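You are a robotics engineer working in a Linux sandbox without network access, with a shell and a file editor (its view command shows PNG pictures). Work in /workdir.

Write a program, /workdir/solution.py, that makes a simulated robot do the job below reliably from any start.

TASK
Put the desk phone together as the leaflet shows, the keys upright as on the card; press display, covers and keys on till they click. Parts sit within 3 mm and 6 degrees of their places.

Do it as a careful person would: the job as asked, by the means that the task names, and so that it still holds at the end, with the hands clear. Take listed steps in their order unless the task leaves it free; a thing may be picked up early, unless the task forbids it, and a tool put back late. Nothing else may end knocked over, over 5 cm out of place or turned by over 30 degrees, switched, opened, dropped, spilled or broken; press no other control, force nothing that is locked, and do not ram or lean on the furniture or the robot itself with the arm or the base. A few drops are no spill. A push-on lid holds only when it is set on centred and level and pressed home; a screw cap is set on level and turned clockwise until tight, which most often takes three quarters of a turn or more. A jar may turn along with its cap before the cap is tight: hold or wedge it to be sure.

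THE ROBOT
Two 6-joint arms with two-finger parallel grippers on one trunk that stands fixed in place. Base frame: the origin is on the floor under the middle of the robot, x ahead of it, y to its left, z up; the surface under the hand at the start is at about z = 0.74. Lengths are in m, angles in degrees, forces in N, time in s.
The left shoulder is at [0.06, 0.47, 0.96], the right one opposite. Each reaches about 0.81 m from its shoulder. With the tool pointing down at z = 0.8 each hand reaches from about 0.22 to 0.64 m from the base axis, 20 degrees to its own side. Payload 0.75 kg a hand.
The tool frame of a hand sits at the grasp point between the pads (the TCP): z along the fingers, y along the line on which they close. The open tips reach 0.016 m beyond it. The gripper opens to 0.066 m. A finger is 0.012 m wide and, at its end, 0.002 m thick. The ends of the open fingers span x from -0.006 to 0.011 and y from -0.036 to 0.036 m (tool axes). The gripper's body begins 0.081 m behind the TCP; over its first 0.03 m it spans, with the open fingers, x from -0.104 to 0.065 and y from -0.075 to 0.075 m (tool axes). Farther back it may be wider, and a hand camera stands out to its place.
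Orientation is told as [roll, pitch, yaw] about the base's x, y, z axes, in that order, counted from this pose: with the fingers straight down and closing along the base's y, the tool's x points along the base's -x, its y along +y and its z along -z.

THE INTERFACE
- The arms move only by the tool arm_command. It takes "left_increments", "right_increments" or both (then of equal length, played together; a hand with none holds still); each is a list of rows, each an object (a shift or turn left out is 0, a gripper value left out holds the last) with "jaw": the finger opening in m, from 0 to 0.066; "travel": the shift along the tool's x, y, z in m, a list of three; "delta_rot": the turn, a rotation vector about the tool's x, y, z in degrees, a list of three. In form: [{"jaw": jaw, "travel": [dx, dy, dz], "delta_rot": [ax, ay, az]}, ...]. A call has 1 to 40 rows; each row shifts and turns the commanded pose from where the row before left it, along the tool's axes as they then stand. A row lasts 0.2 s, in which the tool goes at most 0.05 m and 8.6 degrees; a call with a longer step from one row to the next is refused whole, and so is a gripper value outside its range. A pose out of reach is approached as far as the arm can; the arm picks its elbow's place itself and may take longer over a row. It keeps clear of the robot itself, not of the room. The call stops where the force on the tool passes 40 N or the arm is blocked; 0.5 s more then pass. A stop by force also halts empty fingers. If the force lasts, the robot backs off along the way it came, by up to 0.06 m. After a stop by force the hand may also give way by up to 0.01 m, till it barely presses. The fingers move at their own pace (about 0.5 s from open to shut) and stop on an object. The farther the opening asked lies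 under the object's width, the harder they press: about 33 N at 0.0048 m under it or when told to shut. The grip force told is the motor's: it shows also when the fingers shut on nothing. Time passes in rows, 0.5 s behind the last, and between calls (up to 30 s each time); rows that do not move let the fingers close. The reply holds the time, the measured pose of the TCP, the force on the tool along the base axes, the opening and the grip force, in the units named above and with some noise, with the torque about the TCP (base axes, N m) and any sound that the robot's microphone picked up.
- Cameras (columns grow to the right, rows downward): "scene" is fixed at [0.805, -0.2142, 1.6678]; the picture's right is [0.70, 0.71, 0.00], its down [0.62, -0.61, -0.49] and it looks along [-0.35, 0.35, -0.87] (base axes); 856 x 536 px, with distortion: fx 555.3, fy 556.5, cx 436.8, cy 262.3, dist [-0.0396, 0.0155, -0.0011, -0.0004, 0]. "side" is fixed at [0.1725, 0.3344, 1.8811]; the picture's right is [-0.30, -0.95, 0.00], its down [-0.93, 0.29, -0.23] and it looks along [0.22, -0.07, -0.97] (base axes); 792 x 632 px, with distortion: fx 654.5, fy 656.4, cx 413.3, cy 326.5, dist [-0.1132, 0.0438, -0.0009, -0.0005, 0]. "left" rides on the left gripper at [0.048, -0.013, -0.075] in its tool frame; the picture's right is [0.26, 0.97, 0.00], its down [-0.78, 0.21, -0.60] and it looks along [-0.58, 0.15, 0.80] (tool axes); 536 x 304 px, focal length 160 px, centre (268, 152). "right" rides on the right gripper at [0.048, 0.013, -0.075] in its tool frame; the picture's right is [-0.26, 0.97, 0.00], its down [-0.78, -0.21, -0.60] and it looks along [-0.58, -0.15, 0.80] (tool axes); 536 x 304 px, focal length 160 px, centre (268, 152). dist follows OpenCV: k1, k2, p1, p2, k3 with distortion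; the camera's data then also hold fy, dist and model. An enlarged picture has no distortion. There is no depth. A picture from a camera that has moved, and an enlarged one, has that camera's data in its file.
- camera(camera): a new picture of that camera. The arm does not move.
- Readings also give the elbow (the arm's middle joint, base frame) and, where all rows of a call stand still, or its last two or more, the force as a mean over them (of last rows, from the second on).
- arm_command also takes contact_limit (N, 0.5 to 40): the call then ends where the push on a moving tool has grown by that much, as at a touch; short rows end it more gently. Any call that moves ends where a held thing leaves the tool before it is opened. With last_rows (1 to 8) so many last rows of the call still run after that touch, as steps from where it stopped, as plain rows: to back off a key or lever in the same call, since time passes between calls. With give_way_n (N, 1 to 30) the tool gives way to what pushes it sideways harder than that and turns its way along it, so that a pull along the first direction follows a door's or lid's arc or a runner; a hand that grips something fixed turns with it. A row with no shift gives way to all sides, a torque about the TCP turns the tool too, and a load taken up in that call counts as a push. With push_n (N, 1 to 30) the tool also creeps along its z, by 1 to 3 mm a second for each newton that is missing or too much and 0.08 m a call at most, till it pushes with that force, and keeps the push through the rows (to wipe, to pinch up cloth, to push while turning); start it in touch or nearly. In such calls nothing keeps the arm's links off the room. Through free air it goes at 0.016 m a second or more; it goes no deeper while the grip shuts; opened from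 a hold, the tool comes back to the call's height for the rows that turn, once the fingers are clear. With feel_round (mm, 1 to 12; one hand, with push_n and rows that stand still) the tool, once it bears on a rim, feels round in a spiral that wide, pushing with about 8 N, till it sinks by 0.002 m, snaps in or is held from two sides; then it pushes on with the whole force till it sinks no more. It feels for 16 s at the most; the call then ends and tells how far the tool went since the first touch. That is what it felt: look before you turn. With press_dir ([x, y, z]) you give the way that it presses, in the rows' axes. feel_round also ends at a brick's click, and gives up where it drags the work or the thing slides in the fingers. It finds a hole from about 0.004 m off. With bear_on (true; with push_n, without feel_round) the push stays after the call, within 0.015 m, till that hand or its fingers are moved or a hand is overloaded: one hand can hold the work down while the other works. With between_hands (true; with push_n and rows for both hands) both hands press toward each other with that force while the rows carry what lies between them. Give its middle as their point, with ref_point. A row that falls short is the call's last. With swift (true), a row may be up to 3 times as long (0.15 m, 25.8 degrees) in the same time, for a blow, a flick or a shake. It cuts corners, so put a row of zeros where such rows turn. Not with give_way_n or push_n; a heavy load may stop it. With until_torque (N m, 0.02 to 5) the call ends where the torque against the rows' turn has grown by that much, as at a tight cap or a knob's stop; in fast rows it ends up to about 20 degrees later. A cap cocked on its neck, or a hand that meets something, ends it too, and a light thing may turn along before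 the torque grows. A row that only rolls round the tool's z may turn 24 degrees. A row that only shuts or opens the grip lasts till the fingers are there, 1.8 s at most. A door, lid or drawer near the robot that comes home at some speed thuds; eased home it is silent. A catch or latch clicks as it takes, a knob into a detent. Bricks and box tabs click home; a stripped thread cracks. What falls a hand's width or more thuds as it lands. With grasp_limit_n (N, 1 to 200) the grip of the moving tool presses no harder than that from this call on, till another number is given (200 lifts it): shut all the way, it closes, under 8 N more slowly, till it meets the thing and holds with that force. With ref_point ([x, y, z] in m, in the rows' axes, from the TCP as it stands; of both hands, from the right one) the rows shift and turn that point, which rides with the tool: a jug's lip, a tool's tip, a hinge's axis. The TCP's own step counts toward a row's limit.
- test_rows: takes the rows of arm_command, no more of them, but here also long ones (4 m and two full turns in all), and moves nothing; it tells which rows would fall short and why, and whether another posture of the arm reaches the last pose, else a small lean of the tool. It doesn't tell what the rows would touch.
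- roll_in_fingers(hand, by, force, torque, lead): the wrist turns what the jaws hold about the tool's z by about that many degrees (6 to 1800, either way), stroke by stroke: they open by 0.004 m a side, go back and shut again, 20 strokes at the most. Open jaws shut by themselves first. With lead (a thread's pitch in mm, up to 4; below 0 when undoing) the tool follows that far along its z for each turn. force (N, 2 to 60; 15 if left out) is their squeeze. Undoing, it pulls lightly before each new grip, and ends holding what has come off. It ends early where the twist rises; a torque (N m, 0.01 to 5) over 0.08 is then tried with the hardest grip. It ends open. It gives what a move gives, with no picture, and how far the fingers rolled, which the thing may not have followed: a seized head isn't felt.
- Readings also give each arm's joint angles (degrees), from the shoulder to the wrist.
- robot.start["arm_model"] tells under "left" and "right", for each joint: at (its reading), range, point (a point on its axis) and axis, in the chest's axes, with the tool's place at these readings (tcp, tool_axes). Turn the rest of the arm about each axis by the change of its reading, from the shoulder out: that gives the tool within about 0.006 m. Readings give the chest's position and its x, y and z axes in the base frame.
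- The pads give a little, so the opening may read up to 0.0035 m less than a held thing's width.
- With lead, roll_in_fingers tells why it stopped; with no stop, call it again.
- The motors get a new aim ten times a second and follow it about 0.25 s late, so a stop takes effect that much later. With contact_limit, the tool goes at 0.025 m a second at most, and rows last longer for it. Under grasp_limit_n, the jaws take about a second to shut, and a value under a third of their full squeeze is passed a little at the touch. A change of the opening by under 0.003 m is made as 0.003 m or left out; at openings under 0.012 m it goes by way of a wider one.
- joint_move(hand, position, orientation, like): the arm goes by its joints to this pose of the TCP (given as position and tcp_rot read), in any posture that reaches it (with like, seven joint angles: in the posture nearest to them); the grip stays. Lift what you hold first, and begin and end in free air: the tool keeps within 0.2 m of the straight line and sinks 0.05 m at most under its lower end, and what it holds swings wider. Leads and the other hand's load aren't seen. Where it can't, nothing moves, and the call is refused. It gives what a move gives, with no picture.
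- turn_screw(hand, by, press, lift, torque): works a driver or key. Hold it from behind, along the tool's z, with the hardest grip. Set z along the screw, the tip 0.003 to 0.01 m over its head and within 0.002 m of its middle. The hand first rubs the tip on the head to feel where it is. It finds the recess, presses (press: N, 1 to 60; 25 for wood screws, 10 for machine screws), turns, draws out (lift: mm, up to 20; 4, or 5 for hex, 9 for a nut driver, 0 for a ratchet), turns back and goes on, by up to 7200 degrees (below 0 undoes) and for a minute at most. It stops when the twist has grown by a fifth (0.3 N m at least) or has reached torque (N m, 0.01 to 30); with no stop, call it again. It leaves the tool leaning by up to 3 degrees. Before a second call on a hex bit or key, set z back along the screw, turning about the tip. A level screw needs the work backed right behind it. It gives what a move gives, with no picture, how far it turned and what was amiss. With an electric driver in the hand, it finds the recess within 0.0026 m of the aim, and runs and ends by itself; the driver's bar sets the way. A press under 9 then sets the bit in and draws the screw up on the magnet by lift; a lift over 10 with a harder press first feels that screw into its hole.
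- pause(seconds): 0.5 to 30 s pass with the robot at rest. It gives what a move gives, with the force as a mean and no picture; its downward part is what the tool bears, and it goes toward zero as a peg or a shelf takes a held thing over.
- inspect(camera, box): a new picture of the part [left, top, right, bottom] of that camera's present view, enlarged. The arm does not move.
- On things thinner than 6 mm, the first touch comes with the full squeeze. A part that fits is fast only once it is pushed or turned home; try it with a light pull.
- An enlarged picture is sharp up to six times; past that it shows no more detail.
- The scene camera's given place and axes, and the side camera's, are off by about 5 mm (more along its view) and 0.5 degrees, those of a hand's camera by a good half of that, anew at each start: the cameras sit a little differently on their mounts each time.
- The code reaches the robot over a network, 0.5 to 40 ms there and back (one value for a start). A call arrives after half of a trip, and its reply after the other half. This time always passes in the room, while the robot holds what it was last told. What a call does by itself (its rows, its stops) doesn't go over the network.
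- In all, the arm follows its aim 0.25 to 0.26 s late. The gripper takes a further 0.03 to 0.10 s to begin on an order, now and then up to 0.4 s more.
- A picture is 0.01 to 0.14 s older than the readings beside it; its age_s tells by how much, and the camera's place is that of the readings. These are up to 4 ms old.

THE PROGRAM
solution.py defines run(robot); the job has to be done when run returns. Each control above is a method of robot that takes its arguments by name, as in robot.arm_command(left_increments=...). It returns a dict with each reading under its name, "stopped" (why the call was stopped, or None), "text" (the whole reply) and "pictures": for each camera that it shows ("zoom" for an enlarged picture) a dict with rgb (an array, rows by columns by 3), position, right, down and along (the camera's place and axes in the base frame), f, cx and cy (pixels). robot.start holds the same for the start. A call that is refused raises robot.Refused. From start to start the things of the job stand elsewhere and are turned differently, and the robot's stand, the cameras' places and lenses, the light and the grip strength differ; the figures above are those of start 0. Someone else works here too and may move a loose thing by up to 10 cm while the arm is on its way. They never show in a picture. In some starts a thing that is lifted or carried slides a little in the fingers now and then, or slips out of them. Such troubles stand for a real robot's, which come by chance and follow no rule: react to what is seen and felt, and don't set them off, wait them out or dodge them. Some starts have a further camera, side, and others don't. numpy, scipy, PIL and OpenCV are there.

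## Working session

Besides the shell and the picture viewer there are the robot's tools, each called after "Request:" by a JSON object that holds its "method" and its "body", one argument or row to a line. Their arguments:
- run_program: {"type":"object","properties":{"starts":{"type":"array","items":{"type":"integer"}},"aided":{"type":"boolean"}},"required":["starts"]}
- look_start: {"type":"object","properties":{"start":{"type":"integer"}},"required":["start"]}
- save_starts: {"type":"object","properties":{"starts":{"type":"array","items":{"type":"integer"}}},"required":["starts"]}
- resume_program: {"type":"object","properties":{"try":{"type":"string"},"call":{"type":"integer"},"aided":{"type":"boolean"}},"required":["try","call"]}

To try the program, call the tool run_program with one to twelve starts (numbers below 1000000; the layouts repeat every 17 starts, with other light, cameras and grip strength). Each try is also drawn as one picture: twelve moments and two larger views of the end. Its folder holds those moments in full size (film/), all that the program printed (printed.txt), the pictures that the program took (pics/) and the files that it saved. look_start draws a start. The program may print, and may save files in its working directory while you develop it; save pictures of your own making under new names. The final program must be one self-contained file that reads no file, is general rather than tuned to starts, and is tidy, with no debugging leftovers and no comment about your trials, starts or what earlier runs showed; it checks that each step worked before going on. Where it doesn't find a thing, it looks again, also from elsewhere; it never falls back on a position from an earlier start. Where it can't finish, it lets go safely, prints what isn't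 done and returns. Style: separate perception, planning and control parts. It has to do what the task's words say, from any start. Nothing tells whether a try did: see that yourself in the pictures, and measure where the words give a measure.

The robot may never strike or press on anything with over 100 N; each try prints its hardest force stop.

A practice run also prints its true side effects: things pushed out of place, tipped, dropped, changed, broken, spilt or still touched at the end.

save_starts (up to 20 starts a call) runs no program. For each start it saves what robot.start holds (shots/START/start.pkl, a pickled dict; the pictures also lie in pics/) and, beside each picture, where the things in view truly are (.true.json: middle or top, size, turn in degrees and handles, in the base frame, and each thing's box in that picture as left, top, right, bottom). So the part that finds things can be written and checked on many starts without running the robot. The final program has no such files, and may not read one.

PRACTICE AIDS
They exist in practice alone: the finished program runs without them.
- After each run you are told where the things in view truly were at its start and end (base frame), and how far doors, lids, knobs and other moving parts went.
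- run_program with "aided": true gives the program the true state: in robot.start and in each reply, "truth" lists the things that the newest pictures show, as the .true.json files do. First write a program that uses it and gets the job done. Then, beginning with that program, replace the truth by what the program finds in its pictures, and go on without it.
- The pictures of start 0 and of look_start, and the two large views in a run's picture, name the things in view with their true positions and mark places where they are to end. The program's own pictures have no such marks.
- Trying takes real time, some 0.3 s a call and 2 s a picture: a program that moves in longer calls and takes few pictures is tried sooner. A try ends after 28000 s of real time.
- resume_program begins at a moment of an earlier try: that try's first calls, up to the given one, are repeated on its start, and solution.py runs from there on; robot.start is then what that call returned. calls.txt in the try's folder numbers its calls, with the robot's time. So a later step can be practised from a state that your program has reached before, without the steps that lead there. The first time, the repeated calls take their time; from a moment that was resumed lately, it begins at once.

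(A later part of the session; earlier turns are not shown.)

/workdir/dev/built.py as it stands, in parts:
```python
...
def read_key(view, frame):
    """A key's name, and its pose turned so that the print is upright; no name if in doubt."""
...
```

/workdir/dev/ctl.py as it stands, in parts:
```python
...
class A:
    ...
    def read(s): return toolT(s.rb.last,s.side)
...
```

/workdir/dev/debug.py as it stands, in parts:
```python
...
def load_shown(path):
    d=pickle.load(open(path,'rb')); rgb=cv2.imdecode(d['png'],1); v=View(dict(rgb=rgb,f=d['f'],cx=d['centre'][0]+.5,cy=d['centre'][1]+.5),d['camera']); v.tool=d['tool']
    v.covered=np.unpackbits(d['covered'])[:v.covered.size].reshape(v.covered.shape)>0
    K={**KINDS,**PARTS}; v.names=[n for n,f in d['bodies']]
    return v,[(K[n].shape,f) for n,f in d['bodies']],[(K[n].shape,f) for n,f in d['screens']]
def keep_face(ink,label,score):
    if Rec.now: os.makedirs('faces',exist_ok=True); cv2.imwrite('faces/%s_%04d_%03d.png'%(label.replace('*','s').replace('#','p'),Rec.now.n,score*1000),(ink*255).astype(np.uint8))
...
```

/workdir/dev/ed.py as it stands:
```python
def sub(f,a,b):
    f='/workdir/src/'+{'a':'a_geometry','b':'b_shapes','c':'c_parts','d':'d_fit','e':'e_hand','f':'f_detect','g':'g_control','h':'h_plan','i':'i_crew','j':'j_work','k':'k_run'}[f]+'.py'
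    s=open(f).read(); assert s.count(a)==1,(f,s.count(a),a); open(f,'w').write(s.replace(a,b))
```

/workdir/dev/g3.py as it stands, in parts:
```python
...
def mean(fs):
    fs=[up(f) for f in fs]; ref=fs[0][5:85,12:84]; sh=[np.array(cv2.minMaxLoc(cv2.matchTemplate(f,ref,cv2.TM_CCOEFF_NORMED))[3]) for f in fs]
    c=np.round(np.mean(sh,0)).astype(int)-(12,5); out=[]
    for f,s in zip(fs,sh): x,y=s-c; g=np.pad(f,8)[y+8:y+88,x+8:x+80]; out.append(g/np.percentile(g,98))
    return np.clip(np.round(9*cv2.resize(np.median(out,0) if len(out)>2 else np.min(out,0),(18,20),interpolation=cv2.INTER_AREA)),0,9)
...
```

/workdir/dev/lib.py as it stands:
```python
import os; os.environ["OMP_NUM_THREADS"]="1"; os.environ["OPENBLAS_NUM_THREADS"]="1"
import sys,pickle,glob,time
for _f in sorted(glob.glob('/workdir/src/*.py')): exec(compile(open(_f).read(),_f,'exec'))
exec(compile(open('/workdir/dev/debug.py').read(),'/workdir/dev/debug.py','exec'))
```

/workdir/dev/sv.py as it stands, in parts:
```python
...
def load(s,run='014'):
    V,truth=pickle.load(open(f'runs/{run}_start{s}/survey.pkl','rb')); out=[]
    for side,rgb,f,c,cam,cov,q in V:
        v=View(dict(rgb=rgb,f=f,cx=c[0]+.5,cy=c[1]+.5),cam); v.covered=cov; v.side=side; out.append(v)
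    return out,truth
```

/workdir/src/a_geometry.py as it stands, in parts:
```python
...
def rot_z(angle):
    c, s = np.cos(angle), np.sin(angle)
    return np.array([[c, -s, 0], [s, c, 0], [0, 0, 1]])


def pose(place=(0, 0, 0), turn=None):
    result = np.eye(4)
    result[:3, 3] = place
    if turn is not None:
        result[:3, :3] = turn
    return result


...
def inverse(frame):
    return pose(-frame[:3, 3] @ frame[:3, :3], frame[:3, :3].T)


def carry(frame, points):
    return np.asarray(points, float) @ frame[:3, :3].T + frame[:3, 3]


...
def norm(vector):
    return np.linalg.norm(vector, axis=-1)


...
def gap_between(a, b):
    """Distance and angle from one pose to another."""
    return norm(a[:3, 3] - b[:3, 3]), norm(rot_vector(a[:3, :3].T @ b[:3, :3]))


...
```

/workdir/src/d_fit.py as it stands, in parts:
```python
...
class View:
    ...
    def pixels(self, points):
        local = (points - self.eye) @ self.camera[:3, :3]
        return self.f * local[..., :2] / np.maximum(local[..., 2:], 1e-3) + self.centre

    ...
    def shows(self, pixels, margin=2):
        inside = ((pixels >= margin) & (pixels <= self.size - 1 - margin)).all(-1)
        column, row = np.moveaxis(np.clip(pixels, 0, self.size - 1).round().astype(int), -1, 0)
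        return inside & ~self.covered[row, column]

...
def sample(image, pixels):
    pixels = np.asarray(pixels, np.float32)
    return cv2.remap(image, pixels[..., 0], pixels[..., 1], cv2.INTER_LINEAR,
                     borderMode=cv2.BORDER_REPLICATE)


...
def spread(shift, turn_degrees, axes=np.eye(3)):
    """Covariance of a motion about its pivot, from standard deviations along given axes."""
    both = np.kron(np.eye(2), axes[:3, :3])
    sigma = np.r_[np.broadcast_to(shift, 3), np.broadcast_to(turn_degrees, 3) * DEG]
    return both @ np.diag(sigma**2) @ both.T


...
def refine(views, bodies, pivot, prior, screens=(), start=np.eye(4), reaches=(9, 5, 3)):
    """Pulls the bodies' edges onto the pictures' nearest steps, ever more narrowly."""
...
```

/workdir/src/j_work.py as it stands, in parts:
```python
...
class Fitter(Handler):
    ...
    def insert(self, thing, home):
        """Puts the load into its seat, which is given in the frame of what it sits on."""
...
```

View /workdir/view/t.jpg

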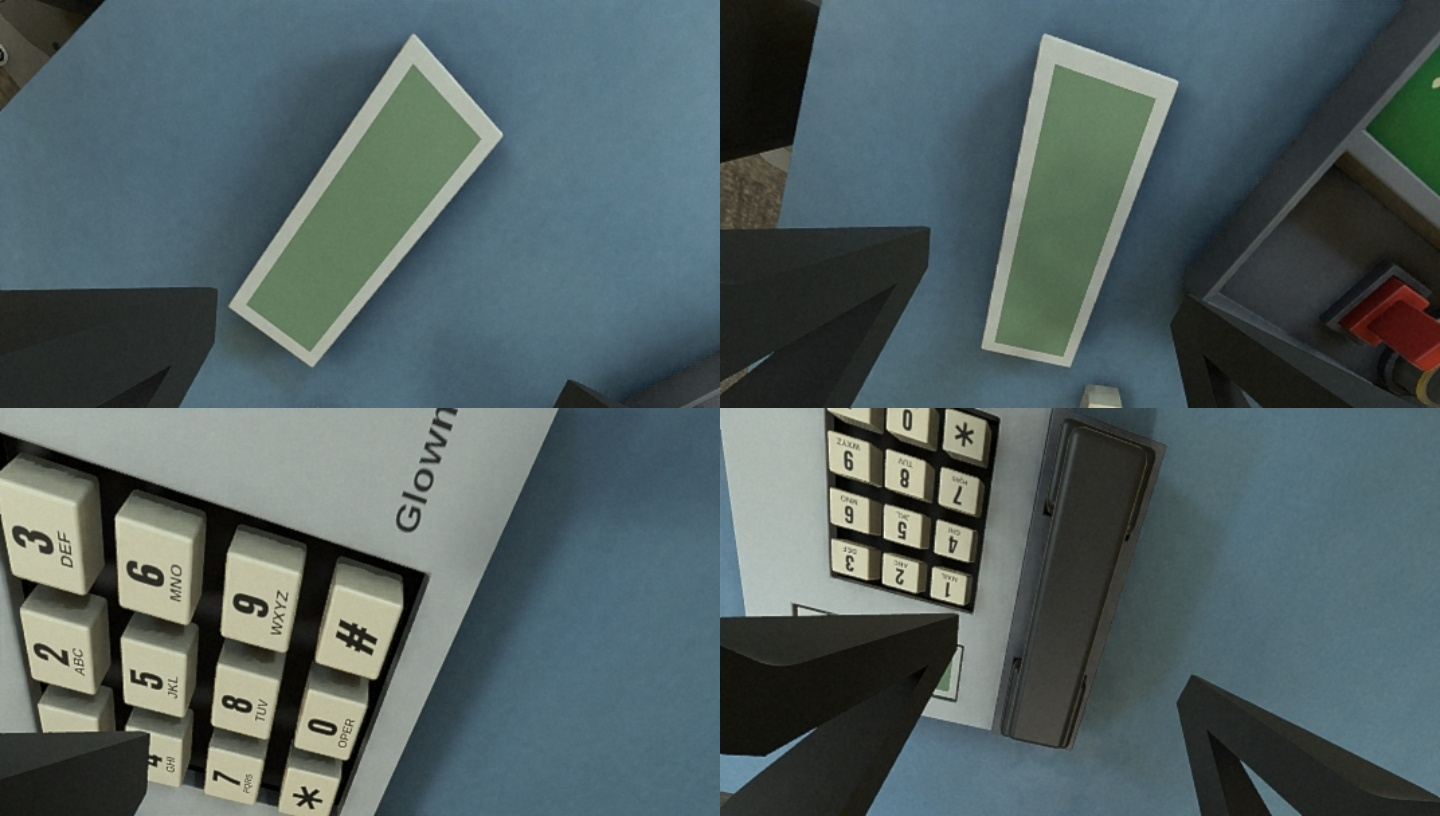

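```bash
cd /workdir; cat dev/debug.py | head -150; ls shots | head -30; python3 - <<'EOF'
import json,glob
f=sorted(glob.glob('shots/0/pics/*scene*.true.json'))
print(f)
d=json.load(open(f[0]))
print(json.dumps(d)[:1500])
EOF
```

```text
import os,sys,pickle,glob,time
cv2.setNumThreads(1)
np.set_printoptions(precision=1,suppress=True,linewidth=220)
NM={'tub':'phone tub','board':'circuit board','keypad cover':'keypad cover','cradle cover':'cradle cover','handset':'spare handset','display':'phone display','speaker':'phone speaker','plunger':'hook plunger'}
NM.update({'key '+a:b+' keycap' for a,b in zip('123456789*0#','one two three four five six seven eight nine star zero pound'.split())})
SH={NM[k]:v.shape for k,v in KINDS.items() if k!='key'}
def truthT(t): return flat_pose(t['centre'][0]*1000,t['centre'][1]*1000,740,t['yaw']*DEG)
def down(x,y,z,yaw=0): return pose((x,y,z),rot_z(yaw*DEG)@FINGERS_DOWN)
def draw(view,bodies,screens=(),k=1):
    im=(255*(view.rgb[:,:,::-1]/255.)**.7).astype(np.uint8).copy()
    im[view.covered]=im[view.covered]//2+np.uint8([60,0,0])
    if k!=1: im=cv2.resize(im,None,fx=k,fy=k,interpolation=cv2.INTER_CUBIC)
    P,A,W,*_=visible_edges(view,bodies,screens) if bodies else ([],[],[])
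    if len(P):
        for (u,v),w in zip((view.pixels(P)+.5)*k-.5,W): cv2.circle(im,(int(u*8),int(v*8)),6,(0,0,255) if w>.6 else (0,255,255),-1,cv2.LINE_AA,3)
    return im
def grid(ims,n,w,h):
    o=[]
    for im in ims:
        k=min(w/im.shape[1],h/im.shape[0]); im=cv2.resize(im,None,fx=k,fy=k,interpolation=cv2.INTER_AREA); z=np.zeros((h,w,3),np.uint8); z[:im.shape[0],:im.shape[1]]=im[:h,:w]; o.append(z)
    while len(o)%n: o.append(np.zeros_like(o[0]))
    return np.vstack([np.hstack(o[i:i+n]) for i in range(0,len(o),n)])
class Rec:
    now=None
    def __init__(s,robot): s.r=robot; s.start=robot.start; s.Refused=robot.Refused; s.n=0; s.t=0; s.truth={t['name']:t for t in robot.start.get('truth',[])}; Rec.now=s; s.log=open('log.txt','w',buffering=1); s.calls=open('calls.pkl','wb')
    def __getattr__(s,n):
        def f(**k):
            try: out=getattr(s.r,n)(**k)
            except s.Refused as e: note('!! REFUSED',n,str(e)[:300]); raise
            s.n+=1; s.t=out.get('time_s',s.t); pickle.dump((s.n,n,k,{a:b for a,b in out.items() if a not in('pictures','truth')}),s.calls); s.calls.flush()
            s.truth.update({t['name']:t for t in out.get('truth',[])})
            for l in out['text'].split('\n'):
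                if any(w in l.lower() for w in('sound','heard','click','thud','stopped','out of reach')): note('  !',l[:170])
            return out
        return f
def note(*a,quiet=False):
    r=Rec.now; s=' '.join(str(x) for x in a).replace('np.float64','').replace('array','')
    if r: r.log.write(f'{r.n} {s}\n')
    else: print(s)
def st(v): return '[%.1f %.1f %.1f|%.1f %.1f %.1f]'%(*v[:3],*(v[3:]/DEG))
def off(T,goal): return st(step_from(inverse(goal)@T,np.zeros(3)))
def step_text(m,p): return st(step_from(m,p))
def describe(plan):
    z=plan.grasp.tool[:3,:3]; return 'w%g lean %.0f at %s yaw %.0f'%(plan.grasp.width,np.arcsin(z[2,0])/DEG,plan.start[:2,3].round(),yaw_of((plan.start@plan.grasp.tool)[:3,:3]@FINGERS_DOWN)/DEG)
def truly(thing):
    tr=Rec.now.truth; a,b=tr.get(NM[thing.name]),tr.get('phone tub')
    if not a or not b: return ''
    p=carry(inverse(truthT(b)),np.array(a['centre'])*1000)
    return 'TRUE %s yaw %.0f tilt %s z %s'%(p[:2],wrap((a['yaw']-b['yaw'])*DEG)/DEG,a.get('tilt'),np.array(a['foot_top_z'])*1000-740)
def shown(what,view,bodies,*more,screens=()):
    more=list(more)
    if more and isinstance(more[-1],Kind):
        kind=more.pop(); T=more.pop(); tr=[t for n,t in Rec.now.truth.items() if n==NM.get(kind.name) or (kind.name=='key' and 'keycap' in n)]
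        t=min(tr,key=lambda t:norm((truthT(t)-T)[:2,3]),default=None); more.append(T[:3,3].round())
        if t and norm((truthT(t)-T)[:2,3])<25: more+=[t['name'],'d',(T-truthT(t))[:3,3],'yaw %.0f'%(wrap(yaw_of(T)-t['yaw']*DEG)/DEG)]
    note(what,*more); os.makedirs('dbg',exist_ok=True); n=Rec.now.n; name='dbg/%04d_%s'%(n,what.split()[0])
    cv2.imwrite(name+'.jpg',draw(view,bodies,screens),[1,85])
    shapes={id(k.shape):n for n,k in {**KINDS,**PARTS}.items()}
    pickle.dump(dict(png=cv2.imencode('.jpg',view.rgb,[1,97])[1],f=view.f,centre=view.centre,camera=view.camera,tool=view.tool,covered=np.packbits(view.covered),bodies=[(shapes[id(s)],f) for s,f in bodies],screens=[(shapes[id(s)],f) for s,f in screens]),open(name+'.pkl','wb'))
def load_shown(path):
    d=pickle.load(open(path,'rb')); rgb=cv2.imdecode(d['png'],1); v=View(dict(rgb=rgb,f=d['f'],cx=d['centre'][0]+.5,cy=d['centre'][1]+.5),d['camera']); v.tool=d['tool']
    v.covered=np.unpackbits(d['covered'])[:v.covered.size].reshape(v.covered.shape)>0
    K={**KINDS,**PARTS}; v.names=[n for n,f in d['bodies']]
    return v,[(K[n].shape,f) for n,f in d['bodies']],[(K[n].shape,f) for n,f in d['screens']]
def keep_face(ink,label,score):
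    if Rec.now: os.makedirs('faces',exist_ok=True); cv2.imwrite('faces/%s_%04d_%03d.png'%(label.replace('*','s').replace('#','p'),Rec.now.n,score*1000),(ink*255).astype(np.uint8))
def checkpoint(name,crew):
    r=Rec.now; sc=crew.scene
    arms={s:{k:(v if k!='hand' else (v.mount,v.errors)) for k,v in a.__dict__.items() if k!='link'} for s,a in crew.arms.items()}
    os.makedirs('ck',exist_ok=True)
    if not os.path.exists('ck/map.pk'): pickle.dump(sc.map.__dict__,open('ck/map.pk','wb'))
    pickle.dump(dict(arms=arms,truth=r.truth,n=r.n,working=crew.working,things=[(t.name,t.frame,t.lost,t.fitted) for t in sc.things.values()],fell=[t.name for t in sc.things.values() if t.fell],far=sc.far_edge,sounds=(crew.link.clicks,crew.link.pops),
        readings={k:v for k,v in crew.link.readings.items() if k not in('pictures',)}),open('ck/'+name.replace(' ','_').replace('*','s').replace('#','p')+'.ck','wb')); note('== checkpoint',name,'t=%.0f'%r.t)
def restore(robot,path):
    d=pickle.load(open(path,'rb')); r=Rec(robot) if robot else None
    if r: r.truth=d['truth']; r.n=d['n']
    else: r=type('R',(),{})()
    r.start={**d['readings'],'pictures':{s:a['lens'] for s,a in d['arms'].items()}}; job=Job(r); crew=job.crew
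    for s,a in d['arms'].items():
        arm=crew.arms[s]; arm.hand.mount,arm.hand.errors=a.pop('hand'); arm.__dict__.update(a)
    crew.working=d['working']; sc=crew.scene; sc.far_edge=d['far']
    sc.map=TableMap.__new__(TableMap); sc.map.__dict__.update(pickle.load(open(os.path.dirname(path)+'/map.pk','rb')))
    for n,f,lost,fit in d['things']: t=sc.things[n]; t.frame,t.lost,t.fitted,t.fell=f,lost,fit,n in d.get("fell",())
    crew.link.clicks,crew.link.pops=d.get('sounds',(sum(t.kind.clicks for t in sc.phone()),0))
    return job

def summary(job):
    r=Rec.now; L=open('log.txt').read()
    print('calls',r.n,'t=%.0f'%r.t,'feel',L.count('  feel'),'fingertips',L.count('  fingertips'),'relays',L.count('set down'),'cpu %.0f'%time.process_time(),'snaps',job.crew.link.clicks,'pops',job.crew.link.pops,'BUG'*('BUG' in L))
def wrap(angle): return (angle + np.pi) % (2 * np.pi) - np.pi
def tru_of(name):
    return Rec.now.truth.get(NM[name]) if Rec.now else None
def rummaged(what,thing,views,best,others,place,radius,*more):
    if not Rec.now: return
    shape=KINDS[thing.kind.name].shape; t=tru_of(thing.name); n=Rec.now.n
    txt='none' if best is None else '%.2f ev %.0f at %s up %s'%(best.support,best.evidence,carry(best.frame,shape.middle),np.round(best.frame[2,:3]*10))
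    note('RUM',what,thing.name,place[:2].round(),radius,len(views),'views:',txt,*more,'| TRUE',t and (np.array(t['centre'])*1000,t.get('tilt'),np.array(t['foot_top_z'])*1000-740))
    os.makedirs('dbg',exist_ok=True); name='dbg/%04d_rum'%n
    cv2.imwrite(name+'.jpg',grid([draw(v,[(shape,f)] if best else [],others) for v,f in zip(views,best.frames if best else views)],2,536,304),[1,85])
    shapes={id(k.shape):n for n,k in {**KINDS,**PARTS}.items()}
    pickle.dump(dict(views=[dict(png=cv2.imencode('.jpg',v.rgb,[1,97])[1],f=v.f,centre=v.centre,camera=v.camera,tool=v.tool,covered=np.packbits(v.covered)) for v in views],name=thing.name,frame=thing.frame,place=place,radius=radius,best=best and best.frame,truth=t,others=[(shapes[id(s)],f) for s,f in others]),open(name+'.rum','wb'))
def load_rum(path):
    d=pickle.load(open(path,'rb')); V=[]
    for e in d['views']:
        v=View(dict(rgb=cv2.imdecode(e['png'],1),f=e['f'],cx=e['centre'][0]+.5,cy=e['centre'][1]+.5),e['camera']); v.tool=e['tool']; v.covered=np.unpackbits(e['covered'])[:v.covered.size].reshape(v.covered.shape)>0; V.append(v)
    K={**KINDS,**PARTS}; d['views']=V; d['others']=[(K[n].shape,f) for n,f in d['others']]; return d
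def butterfingers(job,chance,seed,once=True):
    """dev only: opens the fingers at a random row of a carrying move"""
    rng=np.random.default_rng(seed); crew=job.crew; link=crew.link; call=link.call; st={'load':None,'left':None}; done=set()
    def f(name,**k):
        load=crew.load
        if name=='arm_command' and load and 'feel_round' not in k:
            if st['load'] is not load:
                st['load']=load; c=chance(load.thing.name) if callable(chance) else chance
                st['left']=None
                if rng.random()<c and load.thing.name not in done: st['left']=(rng.integers(1,4),rng.random())
            if st['left']:
                key=[a for a in k if a.endswith('_increments')][0]; rows=k[key]; left,share=st['left']; st['n']=st.get('n',0)
                st['left']=(left-(len(rows)>3 or st.get('lifted') is load),share); st['lifted']=load
                if st['left'][0]<=0:
                    i=int(share**.6*len(rows)); st['left']=None; done.add(load.thing.name)
                    rows=[dict(r) for r in rows[:i+2]]; rows[i]['jaw']=min(load.grasp.width+8,66)/1000
                    call(name,**{key:rows}); out=call(name,**{key:[{'travel':[0,0,0],'jaw':max(load.grasp.width-6,0)/1000}]})
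                    note('DROPPED',load.thing.name,'row',i,'at',carry(crew.load_pose(),load.thing.kind.shape.middle))
                    return {**out,'stopped':'dropped'}
        return call(name,**k)
    link.call=f

def restore_at(robot,run,ck,n):
    """State of a checkpoint, with the arms' aims carried on to call n."""
    job=restore(robot,f'/workdir/runs/{run}/ck/{ck}.ck'); crew=job.crew; r=Rec.now
    f=open(f'/workdir/runs/{run}/calls.pkl','rb')
    while True:
        i,name,k,out=pickle.load(f)
        if i>n: break
        if i<=r.n: continue
        for s,arm in crew.arms.items():
            kin=arm.hand.kinematics
            if s+'_increments' in k:
                T=kin.tool(arm.aim)
                for row in k[s+'_increments']: T=T@pose(np.array(row['travel'])*1000,rot(np.array(row.get('delta_rot',(0,0,0)))*DEG))
                arm.aim=kin.joints(T); crew.working=s
        if 'left_position' in out: crew.link.readings=out
        if 'feel_round' in k or out.get('stopped'): crew.arm.aim,crew.arm.astray=crew.arm.joints(),True
        if name=='joint_move': note('joint_move not replayed')
    r.n=n
    return job
def held_at(run,n): 
    d=pickle.load(open(f'/workdir/runs/{run}/dbg/%04d_held.pkl'%n,'rb')); return inverse(d['tool'])@d['bodies'][0][1]
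0
1
10
11
12
13
14
15
16
2
3
4
5
6
7
8
9
['shots/0/pics/000_scene.true.json']
{"time_s": 0.0, "things": [{"name": "phone tub", "centre": [0.445, 0.2, 0.752], "size": [0.21, 0.18, 0.024], "yaw": -90.0, "tilt": 0, "foot_top_z": [0.74, 0.764], "box": [389, 189, 534, 319]}, {"name": "circuit board", "centre": [0.324, 0.402, 0.751], "size": [0.145, 0.173, 0.023], "yaw": -91.0, "tilt": 0, "foot_top_z": [0.74, 0.763], "box": [436, 122, 541, 204]}, {"name": "phone speaker", "centre": [0.293, 0.285, 0.748], "size": [0.038, 0.038, 0.017], "yaw": 159.0, "tilt": 0, "foot_top_z": [0.74, 0.757], "box": [429, 171, 448, 191]}, {"name": "hook plunger", "centre": [0.349, -0.091, 0.757], "size": [0.022, 0.016, 0.035], "yaw": 50.0, "tilt": 0, "foot_top_z": [0.74, 0.775], "box": [303, 307, 317, 321]}, {"name": "spare handset", "centre": [0.577, -0.184, 0.758], "size": [0.046, 0.164, 0.036], "yaw": 139.0, "tilt": 0, "foot_top_z": [0.74, 0.776], "box": [297, 427, 403, 465]}, {"name": "phone display", "centre": [0.277, 0.184, 0.75], "size": [0.096, 0.036, 0.02], "yaw": -83.0, "tilt": 0, "foot_top_z": [0.74, 0.76], "box": [374, 181, 418, 227]}, {"name": "cradle cover", "centre": [0.342, 0.621, 0.749], "size": [0.058, 0.18, 0.018], "yaw": 163.0, "tilt": 0, "foot_top_z": [0.74, 0.758], "box": [520, 91, 602, 134]}, {"name": "keypad cover", "centre": [0.541, 0.493, 0.746], "size": [0.152, 0.18, 0.013], "yaw": 90.0, "tilt": 0, "foot_top_z": [0.74, 0.753], "box": [538, 149, 655, 244]}, {"name": "eight keycap", "centre": [0.252, 0.102, 0.747], "size": [0.019, 0.016, 0.015], "yaw": 47
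```

```bash
cd /workdir; cat > dev/sym.py <<'EOF'
from lib import *
import re
out={'star':[], 'pound':[]}
for run in sorted(glob.glob('runs/0[2-4]*_start*')):
    if not os.path.exists(run+'/log.txt'): continue
    L=open(run+'/log.txt').read().splitlines()
    for nm,lab in (('star','*'),('pound','#')):
        ex=[l for l in L if 'examine key' in l and nm+' keycap' in l]
        if not ex: continue
        n=int(ex[0].split()[0]); dy=float(ex[0].split('yaw')[-1])
        if min(abs(dy),abs(abs(dy)-180))>5: continue
        try: v,b,_=load_shown(run+'/dbg/%04d_examine.pkl'%n)
        except Exception: continue
        T0=b[0][1]@pose(turn=rot_z(np.pi*(abs(dy)>90)))
        shots=[('ex',v,T0)]
        for l in [l for l in L if 'lying key '+lab in l][:2]:
            try: v,b,_=load_shown(run+'/dbg/%04d_lying.pkl'%int(l.split()[0]))
            except Exception: continue
            for w in (0,np.pi):
                T=b[0][1]@pose(turn=rot_z(w)); d,a=gap_between(T,T0)
                if d<7 and a<8*DEG: shots.append(('ly',v,T))
        for k,v,T in shots:
            # refit with the plain key, then rectify
            fit=refine([v],[(KEY,T)],T[:3,3],spread(1.5,2),reaches=(4,3,3)); T=fit.motion@T
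            y,x=np.mgrid[9:-9:217j,-10.5:10.5:253j]
            px=v.pixels(carry(T,np.stack([x,y,np.full_like(x,15)],-1)))
            g=sample(v.rgb,px).astype(np.float32).mean(-1)
            if v.shows(px)[30:-30,40:-40].all(): out[nm].append((run,k,g,v.f/norm(v.eye-T[:3,3]),(inverse(T)@v.camera)[:3,3]))
pickle.dump(out,open('dev/sym.pkl','wb'))
print({k:len(v) for k,v in out.items()})
EOF
python3 dev/sym.py
```

```text
{'star': 130, 'pound': 131}
```

```bash
cd /workdir; cat > dev/sym2.py <<'EOF'
import pickle,numpy as np,cv2
out=pickle.load(open('dev/sym.pkl','rb'))
rows=[]
for nm,L in out.items():
    inks=[];offs=[]
    for run,k,g,s,eye in L:
        paper=cv2.blur(cv2.morphologyEx(g,cv2.MORPH_CLOSE,np.ones((31,31),np.uint8)),(13,13))
        ink=np.clip(0.95-g/(paper+1),0,1); m=np.zeros_like(ink); m[30:-30,40:-40]=1; ink*=m
        # centre of symmetry
        r=cv2.matchTemplate(ink,ink[::-1,::-1][20:-20,20:-20].copy(),cv2.TM_CCOEFF_NORMED); j,i=np.unravel_index(r.argmax(),r.shape)
        if r.max()<0.9: continue
        def sub(a,b,c): return 0.5*(a-c)/(a-2*b+c)
        dx=(i+sub(*r[j,i-1:i+2])-20)/2; dy=(j+sub(*r[j-1:j+2,i])-20)/2
        offs.append((dx/12,-dy/12,r.max(),s))
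        inks.append(cv2.warpAffine(ink,np.float32([[1,0,-dx],[0,1,-dy]]),ink.shape[::-1])/np.percentile(ink,99))
    offs=np.array(offs); print(nm,len(offs),'offset mean',offs.mean(0).round(3),'sd',offs.std(0).round(3))
    M=np.mean(inks,0); D=M-M[::-1,::-1]; print('diff rms',D[30:-30,40:-40].std(),'max',np.abs(D).max(), 'single', np.mean([(i-i[::-1,::-1])[30:-30,40:-40].std() for i in inks]))
    # leave-one-out discrimination by shape
    sc=[]
    for n,i in enumerate(inks):
        Mo=(M*len(inks)-i)/(len(inks)-1); Do=Mo-Mo[::-1,::-1]; sc.append((i*Do).sum()/ (Do*Do).sum())
    sc=np.array(sc); print('shape score',sc.mean().round(2),sc.std().round(2),'right',(sc>0).mean())
    rows.append(np.hstack([255-255*np.clip(M,0,1),np.clip(128+1000*D,0,255),np.mean([l[2] for l in L],0)]))
cv2.imwrite('view/t.jpg',cv2.resize(np.vstack(rows),None,fx=1.6,fy=1.6))
EOF
python3 dev/sym2.py
```

```text
star 130 offset mean [0.008 0.087 0.994 5.625] sd [0.166 0.217 0.003 1.124]
diff rms 0.020730913 max 0.16538514 single 0.029895987
shape score 0.5 0.06 right 1.0Traceback (most recent call last):
  File "/workdir/dev/sym2.py", line 13, in <module>
    dx=(i+sub(*r[j,i-1:i+2])-20)/2; dy=(j+sub(*r[j-1:j+2,i])-20)/2
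          ~~~^^^^^^^^^^^^^^^
TypeError: sub() missing 1 required positional argument: 'c'
```

View /workdir/view/t.jpg

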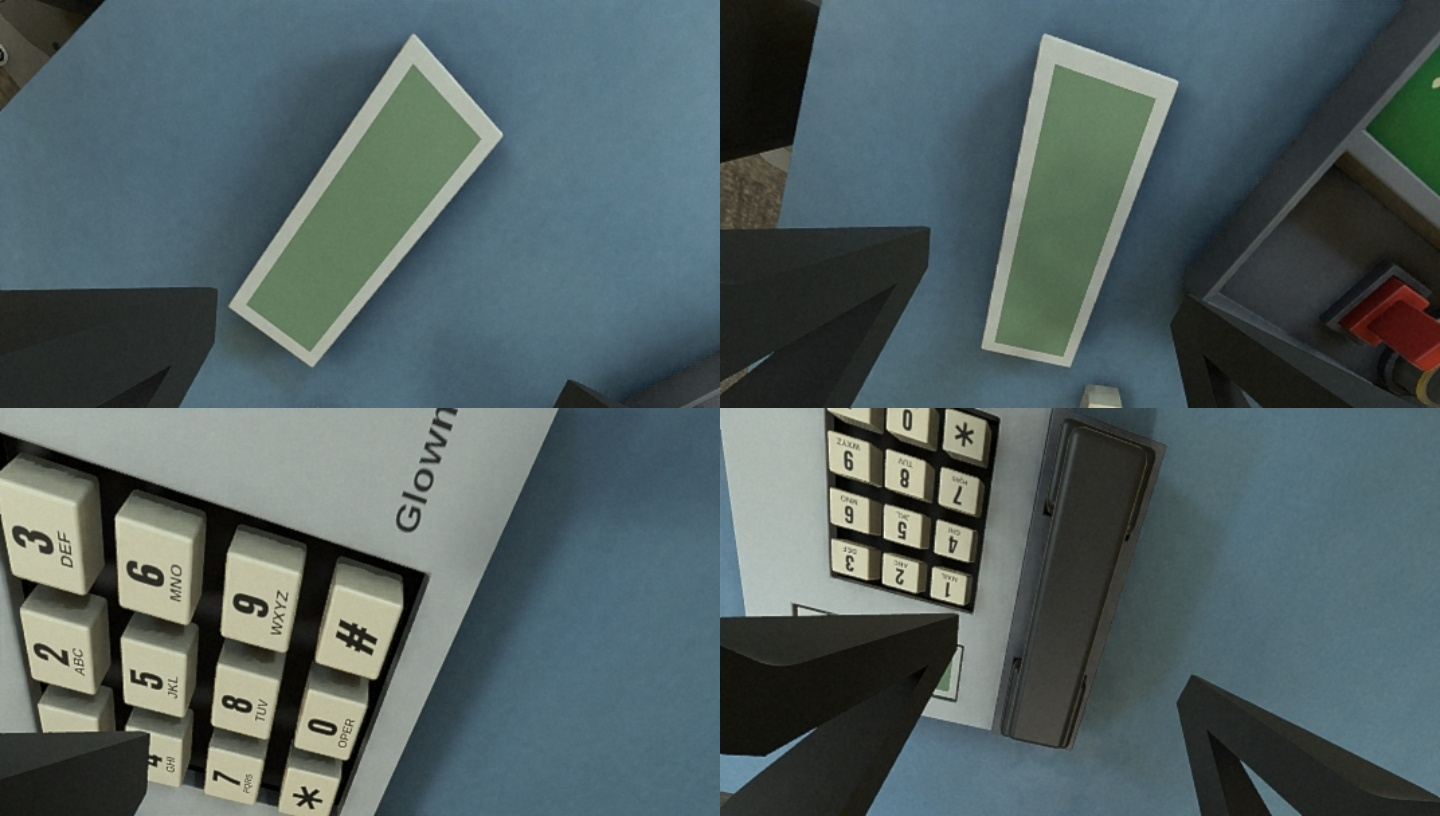

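```bash
cd /workdir; sed -i 's/if r.max()<0.9: continue/if r.max()<0.9 or not (0<i<40 and 0<j<40): print("skip",run,k,r.max()); continue/' dev/sym2.py; python3 dev/sym2.py
```

```text
star 130 offset mean [0.008 0.087 0.994 5.625] sd [0.166 0.217 0.003 1.124]
diff rms 0.020730913 max 0.16538514 single 0.029895987
shape score 0.5 0.06 right 1.0
skip runs/037_start49 ly 0.99260366
pound 130 offset mean [-0.153  0.073  0.991  5.612] sd [0.196 0.198 0.003 1.102]
diff rms 0.038498785 max 0.36737633 single 0.04529689
shape score 0.5 0.09 right 1.0[ WARN:0@4.963] global loadsave.cpp:1063 imwrite_ Unsupported depth image for selected encoder is fallbacked to CV_8U.
```

View /workdir/view/t.jpg

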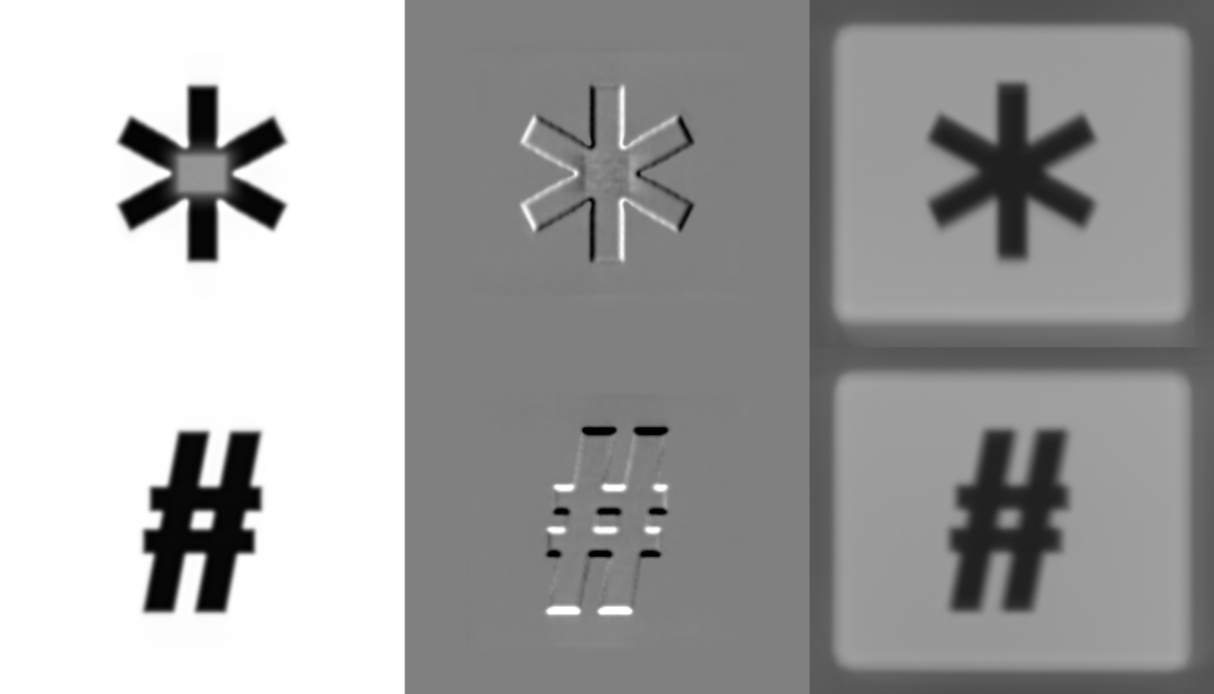

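```bash
cd /workdir; cat > dev/sym3.py <<'EOF'
import pickle,numpy as np,cv2
out=pickle.load(open('dev/sym.pkl','rb'))
K=('nu30','nu21','nu12','nu03')
def feats(g,mode):
    g=g[19:-20,43:-44]
    if mode=='ink6':
        grey=cv2.resize(g,(83,89),interpolation=cv2.INTER_AREA)
        paper = cv2.blur(cv2.morphologyEx(grey, cv2.MORPH_CLOSE, np.ones((15, 15), np.uint8)), (7, 7))
        ink = cv2.GaussianBlur(np.clip(0.92 - grey / (paper + 1), 0, 1), (0, 0), 1.2)
        w=np.clip((ink/ink.max()-0.3)/0.4,0,1)[8:-8,8:-8]
    else:
        g=g[14:-14,14:-14]; lo,hi=np.percentile(g,(8,70)); t=(hi-g)/(hi-lo)
        w=np.clip((t-0.5)/mode+0.5,0,1)
    m=cv2.moments(w.astype(np.float32)); return [m[k]*1e3 for k in K]
for mode in ('ink6',0.6,0.4,0.2):
  for nm,L in out.items():
    F=np.array([feats(l[2],mode) for l in L if l[0]!='runs/037_start49']); ly=np.array([l[1]=='ly' for l in L if l[0]!='runs/037_start49'])
    w=np.linalg.solve(np.cov(F.T),F.mean(0)); s=F@w
    print(mode,nm,'mean',F.mean(0).round(2),'sd',F.std(0).round(2),'w',(w/np.abs(w).max()).round(2),'z %.1f'%(s.mean()/s.std()),'z close %.1f'%(s[ly].mean()/s[ly].std()),'min %.2f'%(s.min()/s.mean()))
EOF
python3 dev/sym3.py
```

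```text
ink6 star mean [-0.96  0.01  0.41  0.01] sd [0.75 0.22 0.28 0.65] w [-0.38 -0.07  1.    0.02] z 5.7 z close 5.6 min 0.67
ink6 pound mean [ 0.04 -0.05 -0.24  1.3 ] sd [0.06 0.09 0.17 0.31] w [ 1.   -0.73  0.3   0.77] z 5.6 z close 4.8 min 0.07
0.6 star mean [-0.73 -0.04  0.21 -0.05] sd [1.09 2.92 2.07 2.27] w [-1.    0.16  0.3   0.  ] z 1.3 z close 1.1 min -0.28
0.6 pound mean [-0.38  0.79 -0.12  1.08] sd [3.54 3.63 2.75 1.98] w [-0.12  0.36 -0.25  1.  ] z 0.7 z close 0.5 min -5.56
0.4 star mean [-0.62  0.05  0.21  0.02] sd [0.57 2.04 1.18 1.26] w [-1.    0.06  0.64 -0.24] z 3.8 z close 3.1 min 0.28
0.4 pound mean [-0.13  0.53 -0.05  1.09] sd [2.15 2.34 1.77 1.9 ] w [-0.12  0.79 -0.74  1.  ] z 0.9 z close 0.8 min -3.13
0.2 star mean [-0.58  0.08  0.19  0.11] sd [0.32 1.53 0.86 1.04] w [-1.   -0.02  0.36  0.11] z 5.1 z close 4.6 min 0.42
0.2 pound mean [ 0.03  0.12 -0.15  0.95] sd [1.09 1.35 0.45 2.09] w [-0.32  1.   -0.63  0.6 ] z 1.6 z close 1.2 min -3.26
```

```bash
cd /workdir; cat > /tmp/e.py <<'EOF'
import sys; sys.path.insert(0,'/workdir/dev')
from ed import sub
sub('c','''shape=shape, turns=1 if label.isdigit() else 2, seat=seat)''','''shape=shape, seat=seat)''')
sub('c','''KEY_LAYOUT = "123456789*0#"
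''','''KEY_LAYOUT = "123456789*0#"
# The two signs look the same upside down but for a slight skew: its direction among the ink's third moments.
SIGN_SKEWS = {"*": {"nu30": -0.38, "nu12": 1}, "#": {"nu30": 1, "nu21": -0.7, "nu12": 0.3, "nu03": 0.8}}
''')
sub('f','''    note("  read", label, way''','''    if label in SIGN_SKEWS:
        sign = ink[8:-8, 8:-8]
        moments = cv2.moments(np.clip(sign - 0.3 * sign.max(), 0, 0.4 * sign.max()))
        way = np.sign(sum(share * moments[name] for name, share in SIGN_SKEWS[label].items()))
    note("  read", label, way''')
sub('f','''    keep_face(ink[::way, ::way], label, score)  #D
''','')
sub('j','''            frame = upright if name and kind.turns == 1 else frame
''','''            frame = upright if name else frame
''')
EOF
python3 /tmp/e.py
cat > dev/sym4.py <<'EOF'
from lib import *
import builtins
note=lambda *a,**k:None
import lib; lib.note=note
res=collections.Counter(); disp=[]
for run in sorted(glob.glob('runs/0[2-4]*_start*')):
    if not os.path.exists(run+'/log.txt'): continue
    L=open(run+'/log.txt').read().splitlines()
    for nm,lab in (('star keycap','key *'),('pound keycap','key #'),('phone display','display')):
        ex=[l for l in L if 'examine '+lab.split()[0] in l and nm in l]
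        if not ex: continue
        n=int(ex[0].split()[0]); dy=float(ex[0].split('yaw')[-1])
        if min(abs(dy),abs(abs(dy)-180))>5: continue
        try: v,b,_=load_shown(run+'/dbg/%04d_examine.pkl'%n)
        except Exception: continue
        T0=b[0][1]@pose(turn=rot_z(np.pi*(abs(dy)>90)))
        shots=[('ex',v,T0)]
        for k,l in enumerate([l for l in L if 'lying '+lab in l][:2]):
            try: v,b,_=load_shown(run+'/dbg/%04d_lying.pkl'%int(l.split()[0]))
            except Exception: continue
            for w in (0,np.pi):
                T=b[0][1]@pose(turn=rot_z(w)); d,a=gap_between(T,T0)
                if d<7 and a<8*DEG: shots.append(('ly%d'%k,v,T))
        for k,v,T in shots:
            if lab=='display':
                y,x=np.mgrid[22:-22:265j,-52:52:625j]
                px=v.pixels(carry(T,np.stack([x,y,np.full_like(x,20)],-1)))
                if v.shows(px)[20:-20,20:-20].all(): disp.append(sample(v.rgb,px).astype(np.float32))
                continue
            name,U=read_key(v,T); ok=(name==lab, gap_between(U,T)[1]<1)
            res[lab,k,ok]+=1
            if not all(ok): print(run,lab,k,name,ok)
for k in sorted(res): print(k,res[k])
M=np.mean(disp,0); print(len(disp)); cv2.imwrite('view/t.jpg',np.vstack([M[...,::-1],np.clip(128+5*(M-M[::-1,::-1]),0,255)[...,::-1]]).astype(np.uint8))
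EOF
python3 dev/sym4.py
```

```text
('key #', 'ex', (True, np.True_)) 47
('key #', 'ly0', (True, np.True_)) 42
('key #', 'ly1', (True, np.True_)) 42
('key *', 'ex', (True, np.True_)) 47
('key *', 'ly0', (True, np.True_)) 41
('key *', 'ly1', (True, np.True_)) 42
123
```

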